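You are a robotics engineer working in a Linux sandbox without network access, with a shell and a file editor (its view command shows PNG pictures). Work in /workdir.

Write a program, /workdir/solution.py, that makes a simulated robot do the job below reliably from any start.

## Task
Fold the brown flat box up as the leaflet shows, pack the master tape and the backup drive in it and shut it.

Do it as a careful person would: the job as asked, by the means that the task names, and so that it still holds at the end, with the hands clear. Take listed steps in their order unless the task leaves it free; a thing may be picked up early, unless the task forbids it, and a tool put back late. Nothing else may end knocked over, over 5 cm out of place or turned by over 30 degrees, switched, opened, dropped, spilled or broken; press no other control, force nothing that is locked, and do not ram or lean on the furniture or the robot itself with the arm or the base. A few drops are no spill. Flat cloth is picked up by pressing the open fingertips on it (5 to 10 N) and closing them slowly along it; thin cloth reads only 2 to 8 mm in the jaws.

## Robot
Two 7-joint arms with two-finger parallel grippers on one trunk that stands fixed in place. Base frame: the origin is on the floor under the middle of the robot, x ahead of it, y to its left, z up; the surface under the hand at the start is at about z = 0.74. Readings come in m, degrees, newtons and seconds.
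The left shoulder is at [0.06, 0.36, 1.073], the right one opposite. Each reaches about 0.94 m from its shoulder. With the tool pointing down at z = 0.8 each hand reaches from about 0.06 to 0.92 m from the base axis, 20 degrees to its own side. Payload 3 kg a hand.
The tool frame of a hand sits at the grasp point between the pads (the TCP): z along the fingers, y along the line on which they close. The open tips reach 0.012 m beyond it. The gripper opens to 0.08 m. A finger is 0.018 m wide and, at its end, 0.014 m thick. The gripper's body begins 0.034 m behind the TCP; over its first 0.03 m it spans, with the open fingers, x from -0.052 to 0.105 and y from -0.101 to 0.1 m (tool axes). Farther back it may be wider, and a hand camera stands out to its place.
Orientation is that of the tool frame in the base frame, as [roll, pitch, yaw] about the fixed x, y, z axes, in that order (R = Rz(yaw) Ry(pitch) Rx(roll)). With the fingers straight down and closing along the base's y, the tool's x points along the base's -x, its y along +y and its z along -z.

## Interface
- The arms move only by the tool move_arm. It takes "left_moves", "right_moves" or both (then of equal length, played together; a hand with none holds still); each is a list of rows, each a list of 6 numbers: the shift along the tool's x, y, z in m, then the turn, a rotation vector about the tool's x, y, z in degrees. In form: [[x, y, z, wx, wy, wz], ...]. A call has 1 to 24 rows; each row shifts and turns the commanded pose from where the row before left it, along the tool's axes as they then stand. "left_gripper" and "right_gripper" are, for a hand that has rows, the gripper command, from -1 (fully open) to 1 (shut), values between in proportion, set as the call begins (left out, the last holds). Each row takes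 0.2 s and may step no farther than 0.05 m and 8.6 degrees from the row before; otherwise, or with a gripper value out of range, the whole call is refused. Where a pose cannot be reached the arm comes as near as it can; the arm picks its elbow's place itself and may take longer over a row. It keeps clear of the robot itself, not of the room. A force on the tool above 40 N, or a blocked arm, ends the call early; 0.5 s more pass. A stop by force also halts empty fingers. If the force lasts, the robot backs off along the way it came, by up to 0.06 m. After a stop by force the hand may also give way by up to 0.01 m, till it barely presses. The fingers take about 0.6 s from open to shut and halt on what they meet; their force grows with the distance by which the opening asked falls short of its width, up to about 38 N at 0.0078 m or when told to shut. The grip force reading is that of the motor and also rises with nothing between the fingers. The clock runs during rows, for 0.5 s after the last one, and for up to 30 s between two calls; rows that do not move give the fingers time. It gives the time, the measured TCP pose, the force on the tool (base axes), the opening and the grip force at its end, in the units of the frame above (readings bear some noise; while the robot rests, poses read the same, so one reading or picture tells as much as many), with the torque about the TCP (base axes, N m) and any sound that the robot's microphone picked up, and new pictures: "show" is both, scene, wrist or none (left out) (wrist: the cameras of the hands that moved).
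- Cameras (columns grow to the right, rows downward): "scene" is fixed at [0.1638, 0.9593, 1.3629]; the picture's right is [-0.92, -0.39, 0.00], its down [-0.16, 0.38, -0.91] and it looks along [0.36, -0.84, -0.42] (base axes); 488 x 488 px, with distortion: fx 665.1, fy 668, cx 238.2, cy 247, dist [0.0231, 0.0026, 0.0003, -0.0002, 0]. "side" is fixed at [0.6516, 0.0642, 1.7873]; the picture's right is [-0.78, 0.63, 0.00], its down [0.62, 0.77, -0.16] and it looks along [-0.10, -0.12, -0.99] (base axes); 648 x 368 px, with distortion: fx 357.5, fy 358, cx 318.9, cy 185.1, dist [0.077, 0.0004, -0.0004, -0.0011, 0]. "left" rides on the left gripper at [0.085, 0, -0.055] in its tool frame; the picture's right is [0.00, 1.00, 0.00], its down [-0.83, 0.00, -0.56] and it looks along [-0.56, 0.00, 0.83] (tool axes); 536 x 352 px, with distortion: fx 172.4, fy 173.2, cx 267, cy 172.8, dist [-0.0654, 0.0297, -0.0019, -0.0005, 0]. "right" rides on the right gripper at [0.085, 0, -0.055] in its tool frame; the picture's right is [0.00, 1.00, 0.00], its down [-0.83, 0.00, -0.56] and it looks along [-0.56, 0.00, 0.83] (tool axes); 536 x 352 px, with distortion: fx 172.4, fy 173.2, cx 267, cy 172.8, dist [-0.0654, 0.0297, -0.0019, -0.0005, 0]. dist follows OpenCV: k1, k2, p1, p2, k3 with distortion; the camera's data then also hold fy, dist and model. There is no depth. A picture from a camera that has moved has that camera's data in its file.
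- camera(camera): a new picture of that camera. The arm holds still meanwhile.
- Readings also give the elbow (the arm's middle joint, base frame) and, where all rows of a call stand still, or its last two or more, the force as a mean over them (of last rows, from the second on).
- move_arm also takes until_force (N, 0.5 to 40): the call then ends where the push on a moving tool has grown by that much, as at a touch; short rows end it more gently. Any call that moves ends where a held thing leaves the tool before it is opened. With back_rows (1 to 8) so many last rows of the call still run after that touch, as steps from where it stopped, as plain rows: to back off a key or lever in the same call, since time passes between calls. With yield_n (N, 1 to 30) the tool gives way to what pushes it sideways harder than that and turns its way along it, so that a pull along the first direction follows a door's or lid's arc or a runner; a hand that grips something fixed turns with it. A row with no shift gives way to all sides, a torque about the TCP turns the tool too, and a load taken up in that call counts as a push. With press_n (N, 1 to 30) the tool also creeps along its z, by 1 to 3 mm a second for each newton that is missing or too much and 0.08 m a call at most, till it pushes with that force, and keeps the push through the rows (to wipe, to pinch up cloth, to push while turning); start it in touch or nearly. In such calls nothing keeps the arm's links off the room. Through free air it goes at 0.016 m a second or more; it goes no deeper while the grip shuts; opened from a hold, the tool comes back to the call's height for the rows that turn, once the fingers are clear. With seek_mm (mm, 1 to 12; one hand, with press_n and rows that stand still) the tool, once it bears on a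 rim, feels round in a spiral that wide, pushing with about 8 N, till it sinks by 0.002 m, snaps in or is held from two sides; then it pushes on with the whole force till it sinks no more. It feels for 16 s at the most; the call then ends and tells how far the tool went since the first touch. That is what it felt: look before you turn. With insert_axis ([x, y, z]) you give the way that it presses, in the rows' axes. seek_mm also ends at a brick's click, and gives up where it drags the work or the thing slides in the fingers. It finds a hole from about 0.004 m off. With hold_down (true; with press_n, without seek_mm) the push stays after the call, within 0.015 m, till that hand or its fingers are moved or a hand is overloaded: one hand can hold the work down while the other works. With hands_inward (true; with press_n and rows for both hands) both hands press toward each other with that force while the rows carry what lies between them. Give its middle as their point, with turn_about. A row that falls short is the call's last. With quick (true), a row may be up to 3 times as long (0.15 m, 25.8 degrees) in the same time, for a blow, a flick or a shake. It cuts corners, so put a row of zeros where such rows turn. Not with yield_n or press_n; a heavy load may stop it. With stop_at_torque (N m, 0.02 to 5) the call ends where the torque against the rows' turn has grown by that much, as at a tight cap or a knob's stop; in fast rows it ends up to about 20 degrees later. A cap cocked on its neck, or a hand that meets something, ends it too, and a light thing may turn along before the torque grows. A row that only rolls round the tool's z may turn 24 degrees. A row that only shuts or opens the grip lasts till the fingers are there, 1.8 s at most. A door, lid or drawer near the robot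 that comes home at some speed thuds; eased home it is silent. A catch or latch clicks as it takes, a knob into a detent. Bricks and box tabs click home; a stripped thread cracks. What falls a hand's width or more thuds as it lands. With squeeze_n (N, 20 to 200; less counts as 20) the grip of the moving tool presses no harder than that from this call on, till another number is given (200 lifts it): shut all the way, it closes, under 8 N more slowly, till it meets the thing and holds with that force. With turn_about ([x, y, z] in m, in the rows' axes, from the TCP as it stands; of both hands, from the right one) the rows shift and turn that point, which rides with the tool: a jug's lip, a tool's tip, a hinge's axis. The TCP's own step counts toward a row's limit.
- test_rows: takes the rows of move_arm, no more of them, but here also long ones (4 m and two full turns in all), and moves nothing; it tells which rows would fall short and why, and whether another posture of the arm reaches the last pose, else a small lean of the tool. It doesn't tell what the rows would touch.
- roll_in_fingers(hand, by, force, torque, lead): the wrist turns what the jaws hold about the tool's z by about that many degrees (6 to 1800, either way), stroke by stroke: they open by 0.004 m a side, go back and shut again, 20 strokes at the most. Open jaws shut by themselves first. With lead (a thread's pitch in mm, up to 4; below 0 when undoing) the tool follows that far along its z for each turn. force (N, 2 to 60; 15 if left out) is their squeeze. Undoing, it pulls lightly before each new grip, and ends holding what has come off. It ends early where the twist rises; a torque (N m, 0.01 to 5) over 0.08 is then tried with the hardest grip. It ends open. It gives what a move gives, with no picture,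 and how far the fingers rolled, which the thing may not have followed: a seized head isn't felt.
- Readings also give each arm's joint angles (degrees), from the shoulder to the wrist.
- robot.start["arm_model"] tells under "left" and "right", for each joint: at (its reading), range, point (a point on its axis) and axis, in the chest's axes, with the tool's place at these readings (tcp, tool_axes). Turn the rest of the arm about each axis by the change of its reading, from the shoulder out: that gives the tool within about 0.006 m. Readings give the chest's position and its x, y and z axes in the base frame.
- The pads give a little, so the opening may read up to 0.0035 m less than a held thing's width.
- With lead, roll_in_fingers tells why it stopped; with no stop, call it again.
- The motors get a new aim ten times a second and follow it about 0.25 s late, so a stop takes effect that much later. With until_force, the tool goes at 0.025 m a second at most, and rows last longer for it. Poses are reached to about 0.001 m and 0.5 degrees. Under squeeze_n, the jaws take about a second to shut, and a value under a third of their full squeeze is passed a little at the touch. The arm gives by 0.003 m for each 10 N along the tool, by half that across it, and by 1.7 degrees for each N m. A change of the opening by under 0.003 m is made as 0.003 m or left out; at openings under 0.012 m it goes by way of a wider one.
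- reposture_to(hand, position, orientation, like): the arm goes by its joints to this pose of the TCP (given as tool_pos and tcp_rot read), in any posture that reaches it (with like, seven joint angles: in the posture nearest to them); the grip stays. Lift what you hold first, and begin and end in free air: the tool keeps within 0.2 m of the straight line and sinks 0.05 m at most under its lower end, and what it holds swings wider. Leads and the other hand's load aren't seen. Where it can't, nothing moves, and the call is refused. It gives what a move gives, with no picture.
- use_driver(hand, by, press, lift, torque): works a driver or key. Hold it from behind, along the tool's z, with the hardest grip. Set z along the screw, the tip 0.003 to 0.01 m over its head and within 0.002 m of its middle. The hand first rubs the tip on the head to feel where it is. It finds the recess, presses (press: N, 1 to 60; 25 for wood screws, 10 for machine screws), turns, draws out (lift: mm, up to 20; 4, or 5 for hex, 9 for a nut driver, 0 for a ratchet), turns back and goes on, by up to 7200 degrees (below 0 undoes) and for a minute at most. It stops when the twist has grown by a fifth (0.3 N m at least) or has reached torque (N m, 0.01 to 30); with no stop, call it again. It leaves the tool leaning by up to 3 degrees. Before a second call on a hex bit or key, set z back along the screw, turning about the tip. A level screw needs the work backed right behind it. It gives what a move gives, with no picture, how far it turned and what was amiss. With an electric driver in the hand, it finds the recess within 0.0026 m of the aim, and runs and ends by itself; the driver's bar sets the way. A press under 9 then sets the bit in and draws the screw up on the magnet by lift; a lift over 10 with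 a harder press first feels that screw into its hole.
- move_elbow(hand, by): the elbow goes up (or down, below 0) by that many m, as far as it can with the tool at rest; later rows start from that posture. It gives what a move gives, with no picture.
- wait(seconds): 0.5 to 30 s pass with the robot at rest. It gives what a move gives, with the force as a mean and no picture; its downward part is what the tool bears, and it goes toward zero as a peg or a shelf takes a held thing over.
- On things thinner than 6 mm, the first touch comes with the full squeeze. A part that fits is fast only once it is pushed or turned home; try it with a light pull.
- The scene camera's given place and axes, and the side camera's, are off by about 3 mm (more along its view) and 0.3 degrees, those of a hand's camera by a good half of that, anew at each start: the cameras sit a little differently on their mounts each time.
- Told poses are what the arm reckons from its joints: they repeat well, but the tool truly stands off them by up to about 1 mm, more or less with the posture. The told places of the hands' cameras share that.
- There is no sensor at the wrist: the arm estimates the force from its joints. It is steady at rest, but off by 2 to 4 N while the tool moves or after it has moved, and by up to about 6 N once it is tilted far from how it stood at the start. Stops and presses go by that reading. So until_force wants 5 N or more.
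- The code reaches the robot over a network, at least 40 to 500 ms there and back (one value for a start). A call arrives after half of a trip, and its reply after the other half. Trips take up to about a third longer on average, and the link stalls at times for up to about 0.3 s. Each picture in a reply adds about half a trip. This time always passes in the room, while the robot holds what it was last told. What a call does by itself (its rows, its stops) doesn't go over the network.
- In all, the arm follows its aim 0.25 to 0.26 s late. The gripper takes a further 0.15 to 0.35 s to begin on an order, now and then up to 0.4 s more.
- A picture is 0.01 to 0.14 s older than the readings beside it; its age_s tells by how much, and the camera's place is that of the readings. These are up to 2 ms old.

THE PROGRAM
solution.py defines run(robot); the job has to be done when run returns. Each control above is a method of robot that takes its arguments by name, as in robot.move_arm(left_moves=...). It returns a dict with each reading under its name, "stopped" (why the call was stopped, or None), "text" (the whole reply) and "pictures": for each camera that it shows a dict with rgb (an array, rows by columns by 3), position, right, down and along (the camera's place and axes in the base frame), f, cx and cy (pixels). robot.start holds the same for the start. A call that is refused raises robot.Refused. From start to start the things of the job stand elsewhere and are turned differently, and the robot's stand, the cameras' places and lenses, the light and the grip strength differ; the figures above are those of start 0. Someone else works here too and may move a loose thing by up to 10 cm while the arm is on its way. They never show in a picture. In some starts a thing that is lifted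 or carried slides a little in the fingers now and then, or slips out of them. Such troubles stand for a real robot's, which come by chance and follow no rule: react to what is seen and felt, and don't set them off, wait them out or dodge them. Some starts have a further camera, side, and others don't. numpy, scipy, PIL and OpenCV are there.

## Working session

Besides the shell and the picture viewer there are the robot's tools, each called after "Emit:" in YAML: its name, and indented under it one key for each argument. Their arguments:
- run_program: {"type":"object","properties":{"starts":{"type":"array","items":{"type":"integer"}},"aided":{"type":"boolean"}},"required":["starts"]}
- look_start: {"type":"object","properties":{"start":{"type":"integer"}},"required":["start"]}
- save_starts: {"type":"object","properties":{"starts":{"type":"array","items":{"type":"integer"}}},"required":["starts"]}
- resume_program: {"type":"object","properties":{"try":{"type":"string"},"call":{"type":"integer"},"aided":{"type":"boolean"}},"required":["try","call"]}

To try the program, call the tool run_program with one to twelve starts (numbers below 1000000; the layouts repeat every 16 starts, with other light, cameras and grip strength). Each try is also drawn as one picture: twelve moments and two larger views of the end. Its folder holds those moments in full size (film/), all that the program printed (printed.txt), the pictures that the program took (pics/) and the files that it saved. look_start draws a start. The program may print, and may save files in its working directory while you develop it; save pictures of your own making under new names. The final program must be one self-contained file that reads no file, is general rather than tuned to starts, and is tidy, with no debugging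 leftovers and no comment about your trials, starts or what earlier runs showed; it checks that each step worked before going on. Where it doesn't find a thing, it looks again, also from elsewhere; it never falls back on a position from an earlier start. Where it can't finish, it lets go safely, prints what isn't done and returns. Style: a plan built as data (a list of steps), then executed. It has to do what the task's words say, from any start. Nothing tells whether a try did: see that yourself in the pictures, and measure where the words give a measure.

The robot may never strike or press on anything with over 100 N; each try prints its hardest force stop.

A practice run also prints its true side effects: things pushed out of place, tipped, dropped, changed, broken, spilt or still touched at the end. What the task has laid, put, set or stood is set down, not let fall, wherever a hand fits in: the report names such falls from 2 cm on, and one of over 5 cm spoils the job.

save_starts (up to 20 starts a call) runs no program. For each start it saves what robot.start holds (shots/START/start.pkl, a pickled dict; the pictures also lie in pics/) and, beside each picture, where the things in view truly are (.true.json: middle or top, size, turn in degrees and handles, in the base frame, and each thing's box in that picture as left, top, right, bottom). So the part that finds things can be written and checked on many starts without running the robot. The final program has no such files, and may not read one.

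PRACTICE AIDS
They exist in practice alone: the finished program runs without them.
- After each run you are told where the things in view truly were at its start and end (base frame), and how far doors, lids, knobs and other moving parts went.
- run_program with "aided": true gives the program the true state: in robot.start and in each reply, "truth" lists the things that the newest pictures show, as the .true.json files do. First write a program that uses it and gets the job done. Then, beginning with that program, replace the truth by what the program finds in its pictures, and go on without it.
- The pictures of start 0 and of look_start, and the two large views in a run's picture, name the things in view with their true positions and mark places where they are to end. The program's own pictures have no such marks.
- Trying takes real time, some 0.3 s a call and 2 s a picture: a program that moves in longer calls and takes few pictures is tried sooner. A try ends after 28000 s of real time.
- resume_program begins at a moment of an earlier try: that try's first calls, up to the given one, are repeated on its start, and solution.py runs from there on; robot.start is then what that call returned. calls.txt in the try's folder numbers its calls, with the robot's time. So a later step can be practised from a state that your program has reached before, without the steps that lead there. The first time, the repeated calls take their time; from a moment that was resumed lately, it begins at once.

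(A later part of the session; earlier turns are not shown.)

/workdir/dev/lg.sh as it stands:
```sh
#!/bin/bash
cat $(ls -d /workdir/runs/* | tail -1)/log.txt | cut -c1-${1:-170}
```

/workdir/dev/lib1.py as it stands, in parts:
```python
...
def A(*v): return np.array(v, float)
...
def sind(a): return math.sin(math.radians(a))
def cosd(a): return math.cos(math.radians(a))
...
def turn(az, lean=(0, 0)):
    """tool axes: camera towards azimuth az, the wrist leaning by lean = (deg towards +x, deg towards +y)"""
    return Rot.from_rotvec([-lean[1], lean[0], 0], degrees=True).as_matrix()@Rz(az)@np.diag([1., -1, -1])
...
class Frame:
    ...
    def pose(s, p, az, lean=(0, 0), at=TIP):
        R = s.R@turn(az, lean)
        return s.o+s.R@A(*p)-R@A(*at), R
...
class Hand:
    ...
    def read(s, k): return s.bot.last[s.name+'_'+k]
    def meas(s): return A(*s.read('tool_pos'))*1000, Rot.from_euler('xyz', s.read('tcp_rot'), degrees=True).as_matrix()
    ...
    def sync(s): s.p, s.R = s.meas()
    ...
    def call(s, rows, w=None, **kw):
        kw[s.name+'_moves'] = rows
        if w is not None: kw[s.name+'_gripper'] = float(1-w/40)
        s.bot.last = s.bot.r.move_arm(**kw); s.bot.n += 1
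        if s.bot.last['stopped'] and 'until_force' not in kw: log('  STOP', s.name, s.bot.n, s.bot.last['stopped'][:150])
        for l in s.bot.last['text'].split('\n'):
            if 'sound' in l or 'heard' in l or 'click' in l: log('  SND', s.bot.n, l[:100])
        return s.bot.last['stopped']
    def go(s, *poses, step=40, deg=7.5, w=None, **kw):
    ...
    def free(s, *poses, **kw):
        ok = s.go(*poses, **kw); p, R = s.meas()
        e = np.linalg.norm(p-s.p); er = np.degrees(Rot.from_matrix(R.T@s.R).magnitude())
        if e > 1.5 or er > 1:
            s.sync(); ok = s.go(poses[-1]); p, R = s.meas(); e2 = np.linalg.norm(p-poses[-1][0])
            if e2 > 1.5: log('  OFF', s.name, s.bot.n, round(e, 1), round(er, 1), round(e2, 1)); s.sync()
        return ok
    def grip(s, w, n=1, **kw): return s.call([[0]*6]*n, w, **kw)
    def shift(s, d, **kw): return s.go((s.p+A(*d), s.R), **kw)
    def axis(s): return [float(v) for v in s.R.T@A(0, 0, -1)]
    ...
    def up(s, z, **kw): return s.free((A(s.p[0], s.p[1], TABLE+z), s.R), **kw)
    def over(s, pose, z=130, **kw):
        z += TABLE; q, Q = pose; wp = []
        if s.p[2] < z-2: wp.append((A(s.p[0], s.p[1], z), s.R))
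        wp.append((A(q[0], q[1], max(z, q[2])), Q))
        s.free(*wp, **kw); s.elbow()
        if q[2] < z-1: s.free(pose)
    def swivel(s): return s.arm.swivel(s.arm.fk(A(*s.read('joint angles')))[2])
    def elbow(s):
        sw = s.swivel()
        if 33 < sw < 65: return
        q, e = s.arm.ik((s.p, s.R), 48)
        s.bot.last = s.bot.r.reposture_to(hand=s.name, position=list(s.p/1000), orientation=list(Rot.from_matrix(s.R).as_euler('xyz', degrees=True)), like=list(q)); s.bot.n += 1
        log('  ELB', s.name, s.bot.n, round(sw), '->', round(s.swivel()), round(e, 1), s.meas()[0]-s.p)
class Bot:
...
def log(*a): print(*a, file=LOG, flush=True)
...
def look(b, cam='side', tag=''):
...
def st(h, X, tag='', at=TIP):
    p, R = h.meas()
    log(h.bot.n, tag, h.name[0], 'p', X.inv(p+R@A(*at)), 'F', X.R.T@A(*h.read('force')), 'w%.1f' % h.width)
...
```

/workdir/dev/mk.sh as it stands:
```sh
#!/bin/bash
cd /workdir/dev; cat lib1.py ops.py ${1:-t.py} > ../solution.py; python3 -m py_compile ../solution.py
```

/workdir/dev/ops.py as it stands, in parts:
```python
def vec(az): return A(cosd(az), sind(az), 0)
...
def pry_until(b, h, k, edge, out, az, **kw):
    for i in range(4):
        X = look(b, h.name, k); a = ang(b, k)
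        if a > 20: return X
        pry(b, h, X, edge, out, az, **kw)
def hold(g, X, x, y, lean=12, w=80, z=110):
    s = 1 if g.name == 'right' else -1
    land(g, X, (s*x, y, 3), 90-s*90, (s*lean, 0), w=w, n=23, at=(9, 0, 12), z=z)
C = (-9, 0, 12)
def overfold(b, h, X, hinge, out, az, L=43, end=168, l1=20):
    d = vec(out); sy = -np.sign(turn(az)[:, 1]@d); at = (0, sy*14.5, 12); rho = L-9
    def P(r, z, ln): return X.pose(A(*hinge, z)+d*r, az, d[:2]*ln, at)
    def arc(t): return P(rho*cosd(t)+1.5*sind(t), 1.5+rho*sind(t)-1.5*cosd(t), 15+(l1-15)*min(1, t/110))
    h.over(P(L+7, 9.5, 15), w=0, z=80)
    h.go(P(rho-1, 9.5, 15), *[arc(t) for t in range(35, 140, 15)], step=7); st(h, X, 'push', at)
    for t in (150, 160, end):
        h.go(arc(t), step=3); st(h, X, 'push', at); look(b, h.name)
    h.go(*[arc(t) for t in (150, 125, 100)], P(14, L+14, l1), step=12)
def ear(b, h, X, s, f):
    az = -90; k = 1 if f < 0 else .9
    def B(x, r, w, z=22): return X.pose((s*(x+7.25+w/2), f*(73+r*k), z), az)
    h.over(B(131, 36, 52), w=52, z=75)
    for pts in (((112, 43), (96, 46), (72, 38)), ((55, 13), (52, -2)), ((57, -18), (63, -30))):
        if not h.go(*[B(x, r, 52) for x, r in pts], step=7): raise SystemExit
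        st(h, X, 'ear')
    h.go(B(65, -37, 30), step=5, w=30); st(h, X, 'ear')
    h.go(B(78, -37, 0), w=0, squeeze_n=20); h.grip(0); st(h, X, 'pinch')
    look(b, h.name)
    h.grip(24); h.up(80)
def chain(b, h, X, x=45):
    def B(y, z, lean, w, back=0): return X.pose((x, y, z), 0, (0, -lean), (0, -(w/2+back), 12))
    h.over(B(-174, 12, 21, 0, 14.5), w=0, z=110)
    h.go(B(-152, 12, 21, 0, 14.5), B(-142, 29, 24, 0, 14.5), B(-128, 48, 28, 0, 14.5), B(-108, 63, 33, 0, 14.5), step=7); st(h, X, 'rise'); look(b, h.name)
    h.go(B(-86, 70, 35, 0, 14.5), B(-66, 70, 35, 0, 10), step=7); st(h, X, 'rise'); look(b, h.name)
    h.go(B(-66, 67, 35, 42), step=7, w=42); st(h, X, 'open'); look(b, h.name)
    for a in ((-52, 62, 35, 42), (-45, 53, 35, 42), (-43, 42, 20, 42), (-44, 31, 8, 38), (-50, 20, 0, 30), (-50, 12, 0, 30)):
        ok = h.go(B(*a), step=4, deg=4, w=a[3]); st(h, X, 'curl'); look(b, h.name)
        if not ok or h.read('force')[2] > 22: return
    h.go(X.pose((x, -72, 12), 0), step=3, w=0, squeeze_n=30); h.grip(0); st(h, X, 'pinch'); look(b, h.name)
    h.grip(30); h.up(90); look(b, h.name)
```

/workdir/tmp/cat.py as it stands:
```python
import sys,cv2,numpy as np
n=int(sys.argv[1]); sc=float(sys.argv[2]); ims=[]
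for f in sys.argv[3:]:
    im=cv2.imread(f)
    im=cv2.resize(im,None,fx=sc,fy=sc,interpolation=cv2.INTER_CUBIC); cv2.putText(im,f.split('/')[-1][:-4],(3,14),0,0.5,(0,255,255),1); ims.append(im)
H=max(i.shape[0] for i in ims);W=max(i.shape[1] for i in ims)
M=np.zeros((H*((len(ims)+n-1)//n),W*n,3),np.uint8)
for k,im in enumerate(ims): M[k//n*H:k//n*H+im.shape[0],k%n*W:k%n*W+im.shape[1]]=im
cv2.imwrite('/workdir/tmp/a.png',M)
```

```bash
cd /workdir/dev && python3 - <<'E'
import re
s=open('lib1.py').read()
s=s.replace("""        ok = s.go(*poses, **kw); p, R = s.meas()
""","""        ok = s.go(*poses, **kw); p, R = s.meas()
        if not ok: raise SystemExit
""")
s=s.replace("""    def shift(s, d""","""    def jaw(s, w):
        for i in range(3):
            if abs(s.width-w) < 3: return
            s.grip(w)
        if abs(s.width-w) >= 3: log('  JAW', s.name, s.bot.n, w, s.width); raise SystemExit
    def shift(s, d""")
s=s.replace("""        s.free(*wp, **kw); s.elbow()
""","""        s.free(*wp, **kw); s.elbow()
        if 'w' in kw: s.jaw(kw['w'])
""")
open('lib1.py','w').write(s)
s=open('ops.py').read()
s=s.replace("""    for t in (150, 160, end):
        h.go(arc(t), step=3); st(h, X, 'push', at); look(b, h.name)
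""","""    h.go(arc(150), arc(160), arc(end), step=3); st(h, X, 'push', at)
""")
s=s.replace("""    h.go(B(78, -37, 0), w=0, squeeze_n=20); h.grip(0); st(h, X, 'pinch')
    look(b, h.name)
    h.grip(24); h.up(80)""","""    h.go(B(71, -37, 17), w=17, squeeze_n=20); h.grip(17); st(h, X, 'pinch')
    h.go(B(63, -37, 34), w=34); h.up(80)""")
s=s[:s.index('def chain')]
s+='''def clamp(g, X, s, y=45, x=86.5, az=-90, lean=20):
    g.over(X.pose((s*(x+3), y, 12), az, (0, lean)), z=90, w=44)
    g.go(X.pose((s*x, y, 12), az, (0, lean)), w=0, squeeze_n=200); g.grip(0, 2); st(g, X, 'clamp')
def chain(b, h, X, x=45):
    def B(y, z, lean, w, back=0): return X.pose((x, y, z), 0, (0, -lean), (0, -(w/2+back), 12))
    h.over(B(-174, 12, 21, 0, 14.5), w=0, z=110)
    h.go(B(-152, 12, 21, 0, 14.5), B(-142, 29, 24, 0, 14.5), B(-128, 48, 28, 0, 14.5), B(-108, 63, 33, 0, 14.5), step=7); st(h, X, 'rise'); look(b, h.name)
    h.go(B(-86, 70, 35, 0, 14.5), B(-66, 70, 35, 0, 10), step=7); st(h, X, 'rise'); look(b, h.name)
    for a in ((-56, 66, 25, 0), (-49, 58, 12, 0), (-46, 51, 0, 0)):
        ok = h.go(B(*a), step=4, deg=4); st(h, X, 'curl'); look(b, h.name)
        if not ok or h.read('force')[2] > 22: return
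'''
open('ops.py','w').write(s)
E
cat > t.py <<'E'
def run(robot):
    b = Bot(robot); L, R = b.L, b.R
    X = look(b, 'right')
    hold(L, X, 58, 22); overfold(b, R, X, (86.5, -35), 0, -90); X = look(b, 'right'); R.over(X.pose((160, 22, 100), 0), z=100); log('== RS', b.n)
    L.up(100); L.over(X.pose((-150, -100, 110), -90), z=100)
    hold(R, X, 58, 22)
    ear(b, L, X, -1, -1); X = look(b, 'left'); log('== LFE', b.n)
    L.over(X.pose((-150, 100, 90), -90), z=90)
    hold(R, X, 58, -22, z=20)
    ear(b, L, X, -1, 1); X = look(b, 'left')
    L.over(X.pose((-150, 100, 110), 180)); R.over(X.pose((150, -100, 110), -90)); log('== L ears', b.n)
    hold(L, X, 58, 160)
    ear(b, R, X, 1, -1); X = look(b, 'right'); log('== RFE', b.n)
    ear(b, R, X, 1, 1); X = look(b, 'right'); log('== RBE', b.n)
    R.over(X.pose((100, -130, 110), 0)); L.over(X.pose((-150, 100, 130), 180)); R.over(X.pose((0, -130, 110), 0), z=110); log('== ears', b.n)
    X = pry_until(b, R, 'IW', (0, -166.5), -90, 0); log('== pry', b.n)
    R.over(X.pose((45, -180, 110), 0, (0, -22)))
    clamp(L, X, -1); X = look(b, 'left'); log('== held', b.n)
    chain(b, R, X)
E
./mk.sh
```

```text
(no output)
```

Emit:
resume_program:
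  try: "033_start0"
  call: 63
  aided: true

```text
start 0: the program ran to its end; ended at 102 s after 12 calls; force stops 1, the hardest at 40 N; side effects: masters box is still touched; masters box back is still touched; picture: runs/034_start0/film.png
truly, at the start (base frame, m): brown flat box middle [0.578, -0.058, 0.741], turned -84.0 degrees; master tape middle [0.588, 0.163, 0.748], turned -59.0 degrees; brown flat box inside top [0.58, -0.058, 0.743], turned -84.0 degrees; backup drive middle [0.759, 0.183, 0.749], turned 74.0 degrees; brown strip knob middle [0.618, 0.326, 0.749], turned -80.0 degrees; orange fader cap middle [0.618, 0.378, 0.748], turned -105.0 degrees; yellow key cap middle [0.678, 0.326, 0.747], turned -78.0 degrees; purple strip knob middle [0.558, 0.378, 0.749], turned -110.0 degrees; white strip knob middle [0.678, 0.378, 0.749], turned -65.0 degrees; red key cap middle [0.618, 0.43, 0.747], turned -78.0 degrees; brown strip knob middle [0.558, 0.43, 0.749], turned -125.0 degrees; green strip knob middle [0.678, 0.43, 0.749], turned -45.0 degrees; brown flat box right side middle [0.59, -0.166, 0.741], turned to 0.0 degrees (shut 90.0, open 0.0); brown flat box right back ear middle [0.687, -0.154, 0.741], turned to 0.0 degrees (shut 90.0, open 0.0); brown flat box right front ear middle [0.49, -0.177, 0.741], turned to -0.0 degrees (shut 90.0, open 0.0); brown flat box back wall middle [0.676, -0.047, 0.741], turned to -0.0 degrees (shut 90.0, open 0.0)
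truly, at the end (base frame, m): brown flat box middle [0.514, -0.054, 0.741], turned -88.0 degrees; master tape middle [0.588, 0.163, 0.748], turned -59.0 degrees; brown flat box inside top [0.516, -0.054, 0.743], turned -88.0 degrees; backup drive middle [0.759, 0.183, 0.749], turned 74.0 degrees; brown flat box left side middle [0.511, 0.036, 0.763], turned to 80.4 degrees (shut 90.0, open 0.0); brown flat box left back ear middle [0.607, 0.049, 0.761], turned to -20.9 degrees (shut 90.0, open 0.0); brown flat box right side middle [0.519, -0.16, 0.75], turned to 22.2 degrees (shut 90.0, open 0.0); brown flat box back wall middle [0.613, -0.05, 0.741], turned to 0.1 degrees (shut 90.0, open 0.0); brown flat box right front ear middle [0.418, -0.164, 0.75], turned to -0.0 degrees (shut 90.0, open 0.0); brown flat box left front ear middle [0.412, 0.042, 0.761], turned to -20.9 degrees (shut 90.0, open 0.0); brown flat box front wall middle [0.416, -0.058, 0.742], turned to 0.2 degrees (shut 90.0, open 0.0); brown flat box wall top middle [0.391, -0.059, 0.742], turned to -0.0 degrees (shut 90.0, open 0.0); brown flat box right back ear middle [0.616, -0.156, 0.75], turned to 0.1 degrees (shut 90.0, open 0.0); brown flat box lid middle [0.706, -0.046, 0.742], turned to -0.0 degrees (shut 90.0, open 0.0); brown flat box left lid wing middle [0.705, 0.052, 0.742], turned to 0.0 degrees (shut 90.0, open 0.0); brown flat box inner wall middle [0.367, -0.06, 0.742], turned to -0.0 degrees (shut 90.0, open 0.0)
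truly, parts that move: brown flat box right side turns from 90 (shut) to 0 (open) degrees: 0 at the start, 0 to 45.2 on the way, 22.2 at the end; brown flat box right back ear turns from 90 (shut) to 0 (open) degrees: 0 at the start, 0 to 0.2 on the way, 0.1 at the end; brown flat box right front ear turns from 90 (shut) to 0 (open) degrees: -0 at the start, -0 to -0 on the way, -0 at the end; brown flat box back wall turns from 90 (shut) to 0 (open) degrees: -0 at the start, -0 to 0.2 on the way, 0.1 at the end; brown flat box left side turns from 90 (shut) to 0 (open) degrees: 0.3 at the start, 0.2 to 150.5 on the way, 80.4 at the end; brown flat box left back ear turns from 90 (shut) to 0 (open) degrees: 0.3 at the start, -40.5 to 0.3 on the way, -20.9 at the end; brown flat box front wall turns from 90 (shut) to 0 (open) degrees: 0.1 at the start, -0 to 0.3 on the way, 0.2 at the end; brown flat box lid turns from 90 (shut) to 0 (open) degrees: -0 at the start, -0.2 to -0 on the way, -0 at the end
```

```bash
/workdir/dev/lg.sh
```

```text
LOOK 1  box 514 -53 y-88 t0 LS=80 LBE=-21 RS=22 LFE=-21
  ELB left 3 66 -> 46 0.0 [-0.5 -0.1  0. ]
8 land l p [-58.1  22.6   2.3] F [-4.9 -3.5 22.6] w80.1
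  JAW right 12 0 3.8
```

```bash
cd /workdir/dev && python3 - <<'E'
s=open('lib1.py').read()
s=s.replace("""        for i in range(3):
            if abs(s.width-w) < 3: return
            s.grip(w)
""","""        for i in range(4):
            if abs(s.width-w) < 3: return
            log('  jaw', s.name, s.bot.n, w, s.width, s.read('grip_force'))
            s.grip(w if i == 0 else None, 2, squeeze_n=200)
""")
open('lib1.py','w').write(s)
E
./mk.sh; tail -5 ../runs/034_start0/calls.txt
```

```text
71 98.8 s move_arm
72 99.9 s move_arm
73 100.7 s move_arm
74 101.5 s move_arm
75 102.2 s move_arm
```

Emit:
resume_program:
  try: "033_start0"
  call: 63
  aided: true

```text
start 0: the program ran to its end; ended at 265 s after 130 calls; force stops 0; side effects: masters box inner is still touched; masters box left side is still touched; picture: runs/035_start0/film.png
truly, at the start (base frame, m): brown flat box middle [0.578, -0.058, 0.741], turned -84.0 degrees; master tape middle [0.588, 0.163, 0.748], turned -59.0 degrees; brown flat box inside top [0.58, -0.058, 0.743], turned -84.0 degrees; backup drive middle [0.759, 0.183, 0.749], turned 74.0 degrees; brown strip knob middle [0.618, 0.326, 0.749], turned -80.0 degrees; orange fader cap middle [0.618, 0.378, 0.748], turned -105.0 degrees; yellow key cap middle [0.678, 0.326, 0.747], turned -78.0 degrees; purple strip knob middle [0.558, 0.378, 0.749], turned -110.0 degrees; white strip knob middle [0.678, 0.378, 0.749], turned -65.0 degrees; red key cap middle [0.618, 0.43, 0.747], turned -78.0 degrees; brown strip knob middle [0.558, 0.43, 0.749], turned -125.0 degrees; green strip knob middle [0.678, 0.43, 0.749], turned -45.0 degrees; brown flat box right side middle [0.59, -0.166, 0.741], turned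 to 0.0 degrees (shut 90.0, open 0.0); brown flat box right back ear middle [0.687, -0.154, 0.741], turned to 0.0 degrees (shut 90.0, open 0.0); brown flat box right front ear middle [0.49, -0.177, 0.741], turned to -0.0 degrees (shut 90.0, open 0.0); brown flat box back wall middle [0.676, -0.047, 0.741], turned to -0.0 degrees (shut 90.0, open 0.0)
truly, at the end (base frame, m): brown flat box middle [0.527, -0.054, 0.741], turned -86.0 degrees; master tape middle [0.588, 0.163, 0.748], turned -59.0 degrees; brown flat box inside top [0.528, -0.054, 0.743], turned -86.0 degrees; backup drive middle [0.759, 0.183, 0.749], turned 74.0 degrees; brown flat box left back ear middle [0.595, 0.013, 0.763], turned to 90.6 degrees (shut 90.0, open 0.0); brown flat box inner wall middle [0.475, -0.057, 0.794], turned to 60.8 degrees (shut 90.0, open 0.0); brown flat box right front ear middle [0.466, -0.126, 0.77], turned to 106.8 degrees (shut 90.0, open 0.0); brown flat box left side middle [0.521, 0.033, 0.763], turned to 89.5 degrees (shut 90.0, open 0.0); brown flat box wall top middle [0.453, -0.059, 0.788], turned to 17.2 degrees (shut 90.0, open 0.0); brown flat box front wall middle [0.451, -0.059, 0.763], turned to 92.7 degrees (shut 90.0, open 0.0); brown flat box right side middle [0.533, -0.146, 0.762], turned to 73.2 degrees (shut 90.0, open 0.0); brown flat box left front ear middle [0.472, 0.016, 0.763], turned to 151.0 degrees (shut 90.0, open 0.0); brown flat box back wall middle [0.625, -0.048, 0.741], turned to 0.0 degrees (shut 90.0, open 0.0); brown flat box right back ear middle [0.604, -0.118, 0.769], turned to 90.9 degrees (shut 90.0, open 0.0); brown flat box left lid wing middle [0.714, 0.057, 0.742], turned to 0.3 degrees (shut 90.0, open 0.0); brown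 flat box lid middle [0.717, -0.042, 0.742], turned to -0.0 degrees (shut 90.0, open 0.0)
truly, parts that move: brown flat box right side turns from 90 (shut) to 0 (open) degrees: 0 at the start, 0 to 149.3 on the way, 73.2 at the end; brown flat box right back ear turns from 90 (shut) to 0 (open) degrees: 0 at the start, -34.2 to 166.9 on the way, 90.9 at the end; brown flat box right front ear turns from 90 (shut) to 0 (open) degrees: -0 at the start, -34.2 to 167.9 on the way, 106.8 at the end; brown flat box back wall turns from 90 (shut) to 0 (open) degrees: -0 at the start, -0.4 to 0.2 on the way, 0 at the end; brown flat box left side turns from 90 (shut) to 0 (open) degrees: 80.4 at the start, 72.7 to 93.1 on the way, 89.5 at the end; brown flat box left back ear turns from 90 (shut) to 0 (open) degrees: -20.9 at the start, -20.9 to 166.9 on the way, 90.6 at the end; brown flat box left front ear turns from 90 (shut) to 0 (open) degrees: -20.9 at the start, -20.9 to 168.4 on the way, 151 at the end; brown flat box front wall turns from 90 (shut) to 0 (open) degrees: 0.2 at the start, -0.6 to 92.7 on the way, 92.7 at the end
```

```bash
/workdir/dev/lg.sh
```

```text
LOOK 1  box 514 -53 y-88 t0 LS=80 LBE=-21 RS=22 LFE=-21
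  ELB left 3 66 -> 46 0.0 [-0.1 -0.2  0.3]
7 land l p [-57.8  22.2   2.2] F [-4.4 -3.6 20.8] w80.1
  jaw right 8 0 59.8 0.2
11 push r p [ 68.5 -35.1  31.3] F [ 2.9 -4.2  1.5] w0.0
12 push r p [ 56.4 -35.   18.9] F [12.5 -6.1 22.7] w0.0
LOOK 14  box 515 -53 y-88 t0 LS=80 RS=76 RFE=-19 LBE=-21 LFE=-21 RBE=-19
== RS 15
  ELB left 18 16 -> 46 0.0 [ 0.4  0.2 -0.2]
24 land r p [58.  21.8  3. ] F [ 4.1 -5.9 22. ] w80.1
  jaw left 25 52 64.8 0.1
28 ear l p [-106.4 -111.8   22. ] F [-0.7 -1.   0.9] w51.8
29 ear l p [-85.8 -71.6  21.8] F [-0.1 -1.9  1.7] w51.8
30 ear l p [-96.9 -44.   21.8] F [ 0.8 -2.   0.8] w52.2
31 ear l p [-88.2 -37.6  21.8] F [-0.6 -1.6 -0.6] w30.1
33 pinch l p [-87.6 -37.1  21.5] F [-0.4 -0.8  0. ] w16.4
LOOK 37  box 515 -53 y-88 t0 RS=76 LFE=94 LS=75 RBE=-19 RFE=-19 LBE=-21
== LFE 37
43 land r p [ 56.8 -22.4   3.1] F [ 4.  -2.3 21.9] w80.1
47 ear l p [-106.1  107.1   21.9] F [-2.3  0.7  2.5] w52.2
48 ear l p [-86.1  70.8  22.2] F [-0.6  1.9  2.2] w52.2
49 ear l p [-97.1  46.2  22.2] F [0.8 1.4 1.2] w52.5
50 ear l p [-87.9  39.6  22.2] F [-0.8  1.4  0.5] w32.5
52 pinch l p [-87.7  39.5  21.8] F [-0.2  0.7  0.3] w16.8
LOOK 55  box 515 -53 y-88 t0 RS=76 LBE=92 LS=73 RFE=-19 LFE=94 RBE=-19
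  ELB right 59 31 -> 45 0.0 [ 0.1  0.5 -0.1]
== L ears 60
  ELB left 62 69 -> 47 0.0 [-0.3 -0.3 -0.4]
67 land l p [-57.9 160.7   2.4] F [-5.9 -3.8 20.7] w79.8
70 ear r p [ 105.4 -111.1   23.5] F [ 2.2 -1.3  0.1] w51.8
71 ear r p [ 85.8 -70.8  22.4] F [ 1.7 -0.3  0.5] w52.2
72 ear r p [ 96.6 -42.4  23.2] F [ 0.9 -1.3  0.1] w52.2
73 ear r p [ 88.  -35.3  23.5] F [1.1 0.7 2. ] w30.1
75 pinch r p [ 87.5 -35.6  23.2] F [1.7 1.1 1.9] w16.8
LOOK 78  box 516 -53 y-88 t0 RFE=94 RS=73 LBE=90 RBE=-19
== RFE 78
82 ear r p [104.9 107.   22.5] F [2.3 0.3 1.5] w51.8
83 ear r p [85.2 70.8 21.9] F [-0.8  1.4  0.4] w51.8
84 ear r p [96.9 46.  22.1] F [-0.3  0.6 -1.2] w51.8
85 ear r p [87.3 39.7 22.1] F [ 0.5  0.8 -0.1] w31.8
87 pinch r p [87.3 39.3 21.9] F [ 0.5  1.  -0.3] w17.1
LOOK 90  box 516 -53 y-88 t0 RBE=92 RS=69 LBE=91 RFE=93 LS=77 LFE=94
== RBE 90
== ears 95
LOOK 96 IW box 515 -53 y-88 t0 LFE=94 RFE=93 LBE=91 LS=77 RS=69 RBE=91
102 roll 5.9 g17 r p [  -0.5 -126.     7.4] F [ 6.5 -4.6 20.3] w72.4
103 roll 13.7 g17 r p [  -0.5 -124.4   12.7] F [ 4.6 -4.3 27.7] w70.3
104 roll 22.3 g15 r p [  -0.6 -122.4   19.4] F [ 4.3 -3.5 27.4] w62.3
105 roll 29.2 g0 r p [  -0.7 -120.2   17.4] F [-0.6  0.1  9.3] w33.9
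LOOK 108 IW box 522 -53 y-88 t0 IW=22 WT=2 RFE=93 LFE=93 LBE=91 LS=77 RS=69 RBE=91
== pry 108
  ELB left 113 31 -> 44 0.0 [ 0.3 -0.2  0.3]
116 clamp l p [-86.1  45.1  12.1] F [-1.   0.7  1.1] w2.4
LOOK 117  box 523 -53 y-88 t0 LBE=91 LS=90 LFE=93 IW=22 WT=2 RFE=93 RBE=91 RS=69
== held 117
  jaw right 118 0 16.400000000000002 0.0
121 rise r p [  45.3 -121.9   54.8] F [ 1.8 -3.8 -1. ] w0.0
LOOK 122  box 526 -53 y-87 t0 LBE=91 IW=51 LS=90 WT=14 RFE=93 FW=32 LFE=93 RS=69 RBE=91
123 rise r p [ 44.7 -74.8  64.4] F [ 1.4 -2.7  1.1] w0.0
LOOK 124  box 525 -54 y-87 t0 LBE=91 IW=53 LS=90 WT=13 RFE=93 FW=73 RS=69 LFE=93 RBE=91
125 curl r p [ 44.4 -57.1  65.3] F [ 1.1 -2.9 -1.1] w0.0
LOOK 126  box 525 -54 y-87 t0 LBE=91 IW=45 LS=90 WT=11 RFE=98 FW=91 RS=69 LFE=94 RBE=91
127 curl r p [ 44.9 -50.8  58.6] F [-1.1 -5.6  2.6] w0.0
LOOK 128  box 526 -54 y-86 t0 LBE=91 IW=56 RFE=104 LS=90 WT=16 FW=92 RS=72 LFE=115 RBE=91
129 curl r p [ 44.1 -48.   56.4] F [ 1.7 -9.  14.9] w0.0
LOOK 130  box 527 -54 y-86 t0 LBE=91 IW=61 RFE=107 LS=90 WT=17 FW=93 RS=73 LFE=151 RBE=91
```

```bash
cd /workdir; ls runs/035_start0/pics | tail -14; python3 tmp/cat.py 2 1.5 $(ls runs/035_start0/pics/*.png | tail -4)
```

```text
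205_right.json
205_right.png
215_left.json
215_left.png
220_right.json
220_right.png
222_right.json
222_right.png
224_right.json
224_right.png
227_right.json
227_right.png
229_right.json
229_right.png
```

View /workdir/tmp/a.png

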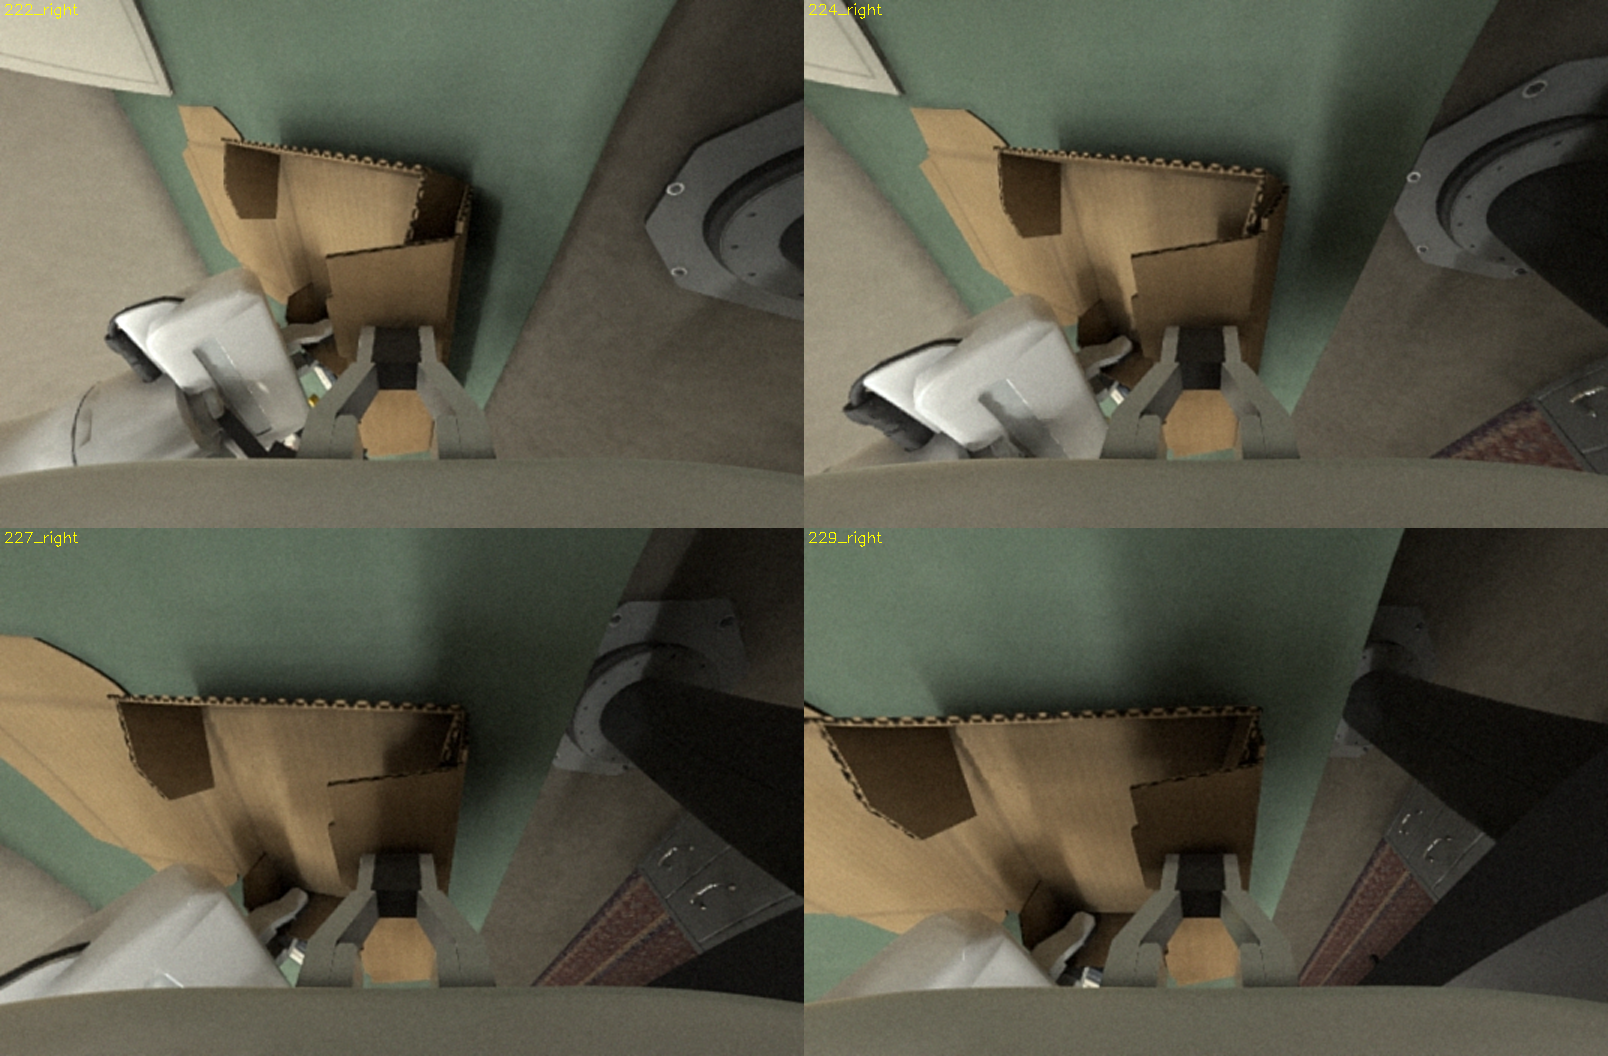

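```bash
cd /workdir/dev && python3 - <<'E'
s=open('lib1.py').read()
s=s.replace("""            log('  jaw', s.name, s.bot.n, w, s.width, s.read('grip_force'))
""","")
open('lib1.py','w').write(s)
s=open('ops.py').read()
a=s.index('def overfold'); e=s.index('def ear')
s=s[:a]+'''def overfold(b, h, g, X, hinge, out, az, L=43, l1=20, away=None):
    d = vec(out); sy = -np.sign(turn(az)[:, 1]@d); at = (0, sy*14.5, 12)
    def P(r, z, ln): return X.pose(A(*hinge, z)+d*r, az, d[:2]*ln, at)
    def arc(t, ln=None):
        rho = np.interp(t, (110, 135), (L-9, L-3))
        return P(rho*cosd(t)+1.5*sind(t), 1.5+rho*sind(t)-1.5*cosd(t), 15+(l1-15)*min(1, t/110) if ln is None else ln)
    h.over(P(L+7, 9.5, 15), w=0, z=80)
    h.go(P(L-10, 9.5, 15), *[arc(t) for t in range(35, 140, 15)], step=7)
    h.go(arc(140), arc(155), step=3); st(h, X, 'push', at); look(b, h.name)
    g.up(80); g.free(away)
    h.go(arc(155, 8), arc(158, 0), step=3, deg=4); st(h, X, 'push', at); look(b, h.name)
    v = h.R.T@X.R@d*-.001
    for i in range(2):
        h.call([[*map(float, v*(1-i)), 0, 0, 0]]*5+[[0]*6]*3, press_n=30, insert_axis=h.axis()); h.sync(); st(h, X, 'press', at); look(b, h.name)
    b.last = b.r.wait(seconds=WAIT); b.n += 1; look(b, h.name)
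    h.go(*[arc(t, ln) for t, ln in ((160, 0), (140, 10), (120, 15), (100, 20), (85, 20))], P(18, L+14, l1), step=8)
'''+s[e:]
open('ops.py','w').write(s)
E
cat > t.py <<'E'
def run(robot):
    global WAIT
    b = Bot(robot); L, R = b.L, b.R
    X = look(b, 'left')
    L.over(X.pose((-160, -35, 90), -90), z=90); WAIT = 1
    hold(R, X, 58, 22); overfold(b, L, R, X, (-86.5, -25), 180, -90, away=X.pose((170, 22, 100), 0)); X = look(b, 'left'); R.over(X.pose((160, -35, 100), -90), z=100); L.over(X.pose((-120, 22, 100), 180), z=100); log('== LS', b.n)
    WAIT = 30
    hold(L, X, 58, 22); overfold(b, R, L, X, (86.5, -25), 0, -90, away=X.pose((-170, 22, 100), 180)); X = look(b, 'right'); R.over(X.pose((160, 22, 100), 0), z=100); log('== RS', b.n)
    b.last = b.r.wait(seconds=30); b.n += 1; look(b)
E
./mk.sh
```

```text
(no output)
```

Emit:
resume_program:
  try: "033_start0"
  call: 42
  aided: true

```text
start 0: the program ran to its end; ended at 198 s after 59 calls; force stops 1, the hardest at 40 N; side effects: none; picture: runs/036_start0/film.png
truly, at the start (base frame, m): brown flat box middle [0.578, -0.058, 0.741], turned -84.0 degrees; master tape middle [0.588, 0.163, 0.748], turned -59.0 degrees; brown flat box inside top [0.58, -0.058, 0.743], turned -84.0 degrees; backup drive middle [0.759, 0.183, 0.749], turned 74.0 degrees; brown strip knob middle [0.618, 0.326, 0.749], turned -80.0 degrees; orange fader cap middle [0.618, 0.378, 0.748], turned -105.0 degrees; yellow key cap middle [0.678, 0.326, 0.747], turned -78.0 degrees; purple strip knob middle [0.558, 0.378, 0.749], turned -110.0 degrees; white strip knob middle [0.678, 0.378, 0.749], turned -65.0 degrees; red key cap middle [0.618, 0.43, 0.747], turned -78.0 degrees; brown strip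 knob middle [0.558, 0.43, 0.749], turned -125.0 degrees; green strip knob middle [0.678, 0.43, 0.749], turned -45.0 degrees; brown flat box right side middle [0.59, -0.166, 0.741], turned to 0.0 degrees (shut 90.0, open 0.0); brown flat box right back ear middle [0.687, -0.154, 0.741], turned to 0.0 degrees (shut 90.0, open 0.0); brown flat box right front ear middle [0.49, -0.177, 0.741], turned to -0.0 degrees (shut 90.0, open 0.0); brown flat box back wall middle [0.676, -0.047, 0.741], turned to -0.0 degrees (shut 90.0, open 0.0)
truly, at the end (base frame, m): brown flat box middle [0.51, -0.052, 0.741], turned -87.0 degrees; master tape middle [0.588, 0.163, 0.748], turned -59.0 degrees; brown flat box inside top [0.512, -0.052, 0.743], turned -87.0 degrees; backup drive middle [0.759, 0.183, 0.749], turned 74.0 degrees; brown flat box right side middle [0.515, -0.136, 0.763], turned to 97.8 degrees (shut 90.0, open 0.0); brown flat box right back ear middle [0.606, -0.149, 0.765], turned to -45.3 degrees (shut 90.0, open 0.0); brown flat box left side middle [0.506, 0.032, 0.763], turned to 94.3 degrees (shut 90.0, open 0.0); brown flat box left back ear middle [0.597, 0.052, 0.764], turned to -39.5 degrees (shut 90.0, open 0.0); brown flat box right front ear middle [0.423, -0.159, 0.765], turned to -45.2 degrees (shut 90.0, open 0.0); brown flat box left front ear middle [0.411, 0.045, 0.764], turned to -39.2 degrees (shut 90.0, open 0.0); brown flat box back wall middle [0.609, -0.047, 0.741], turned to -0.0 degrees (shut 90.0, open 0.0); brown flat box right lid wing middle [0.709, -0.141, 0.742], turned to 0.1 degrees (shut 90.0, open 0.0); brown flat box left lid wing middle [0.699, 0.055, 0.742], turned to 0.0 degrees (shut 90.0, open 0.0); brown flat box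 front wall middle [0.412, -0.057, 0.742], turned to 0.4 degrees (shut 90.0, open 0.0); brown flat box wall top middle [0.387, -0.059, 0.742], turned to -0.0 degrees (shut 90.0, open 0.0); brown strip knob middle [0.618, 0.326, 0.749], turned -80.0 degrees
truly, parts that move: brown flat box right side turns from 90 (shut) to 0 (open) degrees: 0 at the start, 0 to 163 on the way, 97.8 at the end; brown flat box right back ear turns from 90 (shut) to 0 (open) degrees: 0 at the start, -78.8 to 0.2 on the way, -45.3 at the end; brown flat box right front ear turns from 90 (shut) to 0 (open) degrees: -0 at the start, -78.8 to -0 on the way, -45.2 at the end; brown flat box back wall turns from 90 (shut) to 0 (open) degrees: -0 at the start, -0 to 0.2 on the way, -0 at the end; brown flat box left side turns from 90 (shut) to 0 (open) degrees: 0.3 at the start, 0.2 to 162.5 on the way, 94.3 at the end; brown flat box left back ear turns from 90 (shut) to 0 (open) degrees: 0.3 at the start, -77.9 to 0.3 on the way, -39.5 at the end; brown flat box front wall turns from 90 (shut) to 0 (open) degrees: 0.1 at the start, -0 to 0.5 on the way, 0.4 at the end; brown flat box lid turns from 90 (shut) to 0 (open) degrees: -0 at the start, -0.2 to -0 on the way, -0 at the end
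```

```bash
/workdir/dev/lg.sh
```

```text
LOOK 1  box 514 -53 y-88 t0 LS=23 RS=22
  ELB left 3 29 -> 50 0.0 [-0.3  0.4  0.3]
9 land r p [58.6 22.   3. ] F [ 4.9 -4.2 21.9] w80.1
14 push l p [-54.2 -25.3  23.5] F [-14.2  -2.1   9.5] w0.0
LOOK 15  box 514 -54 y-88 t0 LS=144 RS=22 LFE=-20 LBE=-20
18 push l p [-48.5 -25.3  22.4] F [-3.6  1.3  9.3] w0.0
LOOK 19  box 515 -59 y-88 t0 LS=146 LFE=-23 RS=22 LBE=-23
20 press l p [-43.3 -24.4  17.4] F [-6.3  0.4 27.3] w0.0
LOOK 21  box 515 -61 y-88 t0 LS=152 LFE=-37 LBE=-38 RS=22
22 press l p [-40.8 -24.6  12. ] F [ 1.1  0.8 24.6] w0.0
LOOK 23  box 515 -62 y-88 t0 LS=162 LFE=-72 LBE=-72 RS=22
LOOK 25  box 515 -61 y-88 t0 LS=162 LFE=-78 LBE=-78 RS=22
LOOK 27  box 513 -48 y-88 t0 LS=95 LFE=-39 LBE=-40 RS=22
== LS 30
  ELB left 32 65 -> 46 0.0 [-0.2 -0.4 -0.1]
37 land l p [-57.7  22.3   2.2] F [-5.9 -4.9 23. ] w80.1
42 push r p [ 54.5 -23.8  23. ] F [15.  -3.4  9. ] w0.0
LOOK 43  box 513 -48 y-88 t0 RS=145 LS=94 RFE=-23 LBE=-40 RBE=-23 LFE=-39
46 push r p [ 47.9 -23.8  22. ] F [ 0.4  0.5 10.5] w0.0
LOOK 47  box 513 -41 y-88 t0 RS=147 RFE=-27 RBE=-27 LS=94 LBE=-40 LFE=-39
48 press r p [ 44.2 -23.5  16.7] F [ 6.8 -2.1 27.5] w0.0
LOOK 49  box 513 -41 y-88 t0 RS=154 RFE=-44 RBE=-45 LS=94 LBE=-40 LFE=-39
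50 press r p [ 42.1 -23.5  11.1] F [ 5.1 -1.6 29.5] w0.0
LOOK 51  box 514 -41 y-88 t0 RS=163 RFE=-78 RBE=-78 LS=94 LBE=-40 LFE=-39
LOOK 53  box 514 -40 y-88 t0 RS=163 RFE=-79 RBE=-79 LS=94 LBE=-40 LFE=-39
LOOK 55  box 510 -52 y-87 t0 RS=98 RFE=-45 RBE=-45 LS=94 LBE=-40 LFE=-39
== RS 57
LOOK 59  box 510 -52 y-87 t0 RS=98 RBE=-45 LS=94 LBE=-40 RFE=-45 LFE=-39
```

```bash
cd /workdir/dev && python3 - <<'E'
s=open('ops.py').read()
a=s.index('def ear'); e=s.index('def clamp')
s=s[:a]+'''def ear(b, h, X, s, f, wp=22):
    az = -90; k = 1 if f < 0 else .9
    def B(x, r, w, z=22): return X.pose((s*(x+7.25+w/2), f*(73+r*k), z), az)
    h.over(B(143, 32, 52), w=52, z=75)
    if not h.go(*[B(x, r, 52) for x, r in ((120, 36), (105, 44), (94, 46), (72, 38), (55, 13), (52, -2), (52, -18))], step=7): raise SystemExit
    st(h, X, 'ear')
    h.go(B(52, -30, 36), B(52, -34, 36), step=5, w=36); st(h, X, 'ear')
    h.go(B(82-wp, -37, wp), w=wp); h.grip(None); st(h, X, 'pinch'); look(b, h.name)
    h.go(B(48, -37, 38), w=38); h.up(80)
'''+s[e:]
s=s[:s.index('def chain')]
s+='''def chain(b, h, X, x=45):
    def B(y, z, lean, w, back=0): return X.pose((x, y, z), 0, (0, -lean), (0, -(w/2+back), 12))
    h.over(B(-174, 12, 21, 0, 14.5), w=0, z=110)
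    h.go(B(-152, 12, 21, 0, 14.5), B(-142, 29, 24, 0, 14.5), B(-128, 48, 28, 0, 14.5), B(-108, 63, 33, 0, 14.5), step=7); st(h, X, 'rise'); look(b, h.name)
    h.go(B(-86, 70, 35, 0, 14.5), B(-66, 70, 35, 0, 10), step=7); st(h, X, 'rise'); look(b, h.name)
    h.go(B(-66, 67, 35, 42), step=7, w=42); st(h, X, 'open'); look(b, h.name)
    for a in ((-52, 62, 35, 42), (-46, 53, 33, 42), (-45, 42, 20, 38), (-50, 30, 8, 31), (-58, 21, 0, 22), (-67, 15, 0, 13)):
        ok = h.go(B(*a), step=4, deg=4, w=a[3]); st(h, X, 'curl'); look(b, h.name)
        if not ok or h.read('force')[2] > 22: return
    h.go(X.pose((x, -73, 14), 0), step=3, w=0, squeeze_n=30); h.grip(None); st(h, X, 'pinch'); look(b, h.name)
    h.grip(30); h.up(90); look(b, h.name)
'''
open('ops.py','w').write(s)
E
cat > t.py <<'E'
def run(robot):
    b = Bot(robot); L, R = b.L, b.R
    X = look(b, 'right')
    L.up(100); L.over(X.pose((-150, -100, 110), -90), z=100)
    hold(R, X, 58, 22)
    ear(b, L, X, -1, -1); X = look(b, 'left'); log('== LFE', b.n)
    L.over(X.pose((-150, 100, 90), -90), z=90)
    hold(R, X, 58, -22, z=20)
    ear(b, L, X, -1, 1); X = look(b, 'left')
    L.over(X.pose((-150, 100, 110), 180)); R.over(X.pose((150, -100, 110), -90)); log('== L ears', b.n)
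    hold(L, X, 58, 160)
    ear(b, R, X, 1, -1); X = look(b, 'right'); log('== RFE', b.n)
    ear(b, R, X, 1, 1); X = look(b, 'right'); log('== RBE', b.n)
    R.over(X.pose((100, -130, 110), 0)); L.over(X.pose((-150, 100, 130), 180)); R.over(X.pose((0, -130, 110), 0), z=110); log('== ears', b.n)
    X = pry_until(b, R, 'IW', (0, -166.5), -90, 0); log('== pry', b.n)
    R.over(X.pose((45, -180, 110), 0, (0, -22)))
    hold(L, X, 58, 90); X = look(b, 'left'); log('== held', b.n)
    chain(b, R, X)
E
./mk.sh
```

```text
(no output)
```

Emit:
resume_program:
  try: "036_start0"
  call: 99
  aided: true

```text
start 0: the program ran to its end; ended at 187 s after 12 calls; force stops 1, the hardest at 46 N; side effects: masters box left front ear is still touched; picture: runs/037_start0/film.png
truly, at the start (base frame, m): brown flat box middle [0.578, -0.058, 0.741], turned -84.0 degrees; master tape middle [0.588, 0.163, 0.748], turned -59.0 degrees; brown flat box inside top [0.58, -0.058, 0.743], turned -84.0 degrees; backup drive middle [0.759, 0.183, 0.749], turned 74.0 degrees; brown strip knob middle [0.618, 0.326, 0.749], turned -80.0 degrees; orange fader cap middle [0.618, 0.378, 0.748], turned -105.0 degrees; yellow key cap middle [0.678, 0.326, 0.747], turned -78.0 degrees; purple strip knob middle [0.558, 0.378, 0.749], turned -110.0 degrees; white strip knob middle [0.678, 0.378, 0.749], turned -65.0 degrees; red key cap middle [0.618, 0.43, 0.747], turned -78.0 degrees; brown strip knob middle [0.558, 0.43, 0.749], turned -125.0 degrees; green strip knob middle [0.678, 0.43, 0.749], turned -45.0 degrees; brown flat box right side middle [0.59, -0.166, 0.741], turned to 0.0 degrees (shut 90.0, open 0.0); brown flat box right back ear middle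 [0.687, -0.154, 0.741], turned to 0.0 degrees (shut 90.0, open 0.0); brown flat box right front ear middle [0.49, -0.177, 0.741], turned to -0.0 degrees (shut 90.0, open 0.0); brown flat box back wall middle [0.676, -0.047, 0.741], turned to -0.0 degrees (shut 90.0, open 0.0)
truly, at the end (base frame, m): brown flat box middle [0.531, -0.077, 0.742], turned -91.0 degrees; master tape middle [0.588, 0.163, 0.748], turned -59.0 degrees; brown flat box inside top [0.532, -0.077, 0.743], turned -91.0 degrees; backup drive middle [0.759, 0.183, 0.749], turned 74.0 degrees; brown flat box left front ear middle [0.433, -0.003, 0.762], turned to 24.6 degrees (shut 90.0, open 0.0); brown flat box right side middle [0.53, -0.16, 0.763], turned to 97.6 degrees (shut 90.0, open 0.0); brown flat box back wall middle [0.629, -0.078, 0.741], turned to 0.2 degrees (shut 90.0, open 0.0); brown flat box right back ear middle [0.62, -0.178, 0.765], turned to -45.3 degrees (shut 90.0, open 0.0); brown flat box front wall middle [0.432, -0.076, 0.742], turned to -0.8 degrees (shut 90.0, open 0.0); brown flat box wall top middle [0.407, -0.075, 0.741], turned to -0.9 degrees (shut 90.0, open 0.0); brown flat box left side middle [0.531, 0.008, 0.763], turned to 95.8 degrees (shut 90.0, open 0.0); brown flat box inner wall middle [0.383, -0.075, 0.741], turned to -0.0 degrees (shut 90.0, open 0.0); brown flat box right front ear middle [0.437, -0.178, 0.766], turned to -45.1 degrees (shut 90.0, open 0.0); brown flat box left back ear middle [0.624, 0.022, 0.764], turned to -39.5 degrees (shut 90.0, open 0.0); brown flat box lid middle [0.722, -0.079, 0.742], turned to -0.0 degrees (shut 90.0, open 0.0); brown flat box right lid wing middle [0.724, -0.177, 0.742], turned to 0.4 degrees (shut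 90.0, open 0.0)
truly, parts that move: brown flat box right side turns from 90 (shut) to 0 (open) degrees: 0 at the start, 0 to 163 on the way, 97.6 at the end; brown flat box right back ear turns from 90 (shut) to 0 (open) degrees: 0 at the start, -78.8 to 0.1 on the way, -45.3 at the end; brown flat box right front ear turns from 90 (shut) to 0 (open) degrees: -0 at the start, -78.8 to -0 on the way, -45.1 at the end; brown flat box back wall turns from 90 (shut) to 0 (open) degrees: -0 at the start, -0 to 0.2 on the way, 0.2 at the end; brown flat box left side turns from 90 (shut) to 0 (open) degrees: 22.9 at the start, 22.9 to 162.5 on the way, 95.8 at the end; brown flat box left back ear turns from 90 (shut) to 0 (open) degrees: 0.3 at the start, -77.9 to 0.3 on the way, -39.5 at the end; brown flat box left front ear turns from 90 (shut) to 0 (open) degrees: -0 at the start, -77.5 to 26.1 on the way, 24.6 at the end; brown flat box front wall turns from 90 (shut) to 0 (open) degrees: 0.3 at the start, -0.9 to 0.5 on the way, -0.8 at the end
```

```bash
/workdir/dev/lg.sh
```

```text
LOOK 1  box 510 -52 y-87 t0 RS=98 RBE=-45 LS=94 LBE=-40 RFE=-45 LFE=-39
  ELB left 4 16 -> 45 0.0 [ 0.  -0.1  0.4]
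9 land r p [58.3 21.4  3.1] F [ 3.7 -3.4 20.7] w79.8
  STOP left 12 stopped in row 21 (left hand): the force on the tool passed its limit at 46 N (the readings are from after the stop); the commanded pose is now the me
```

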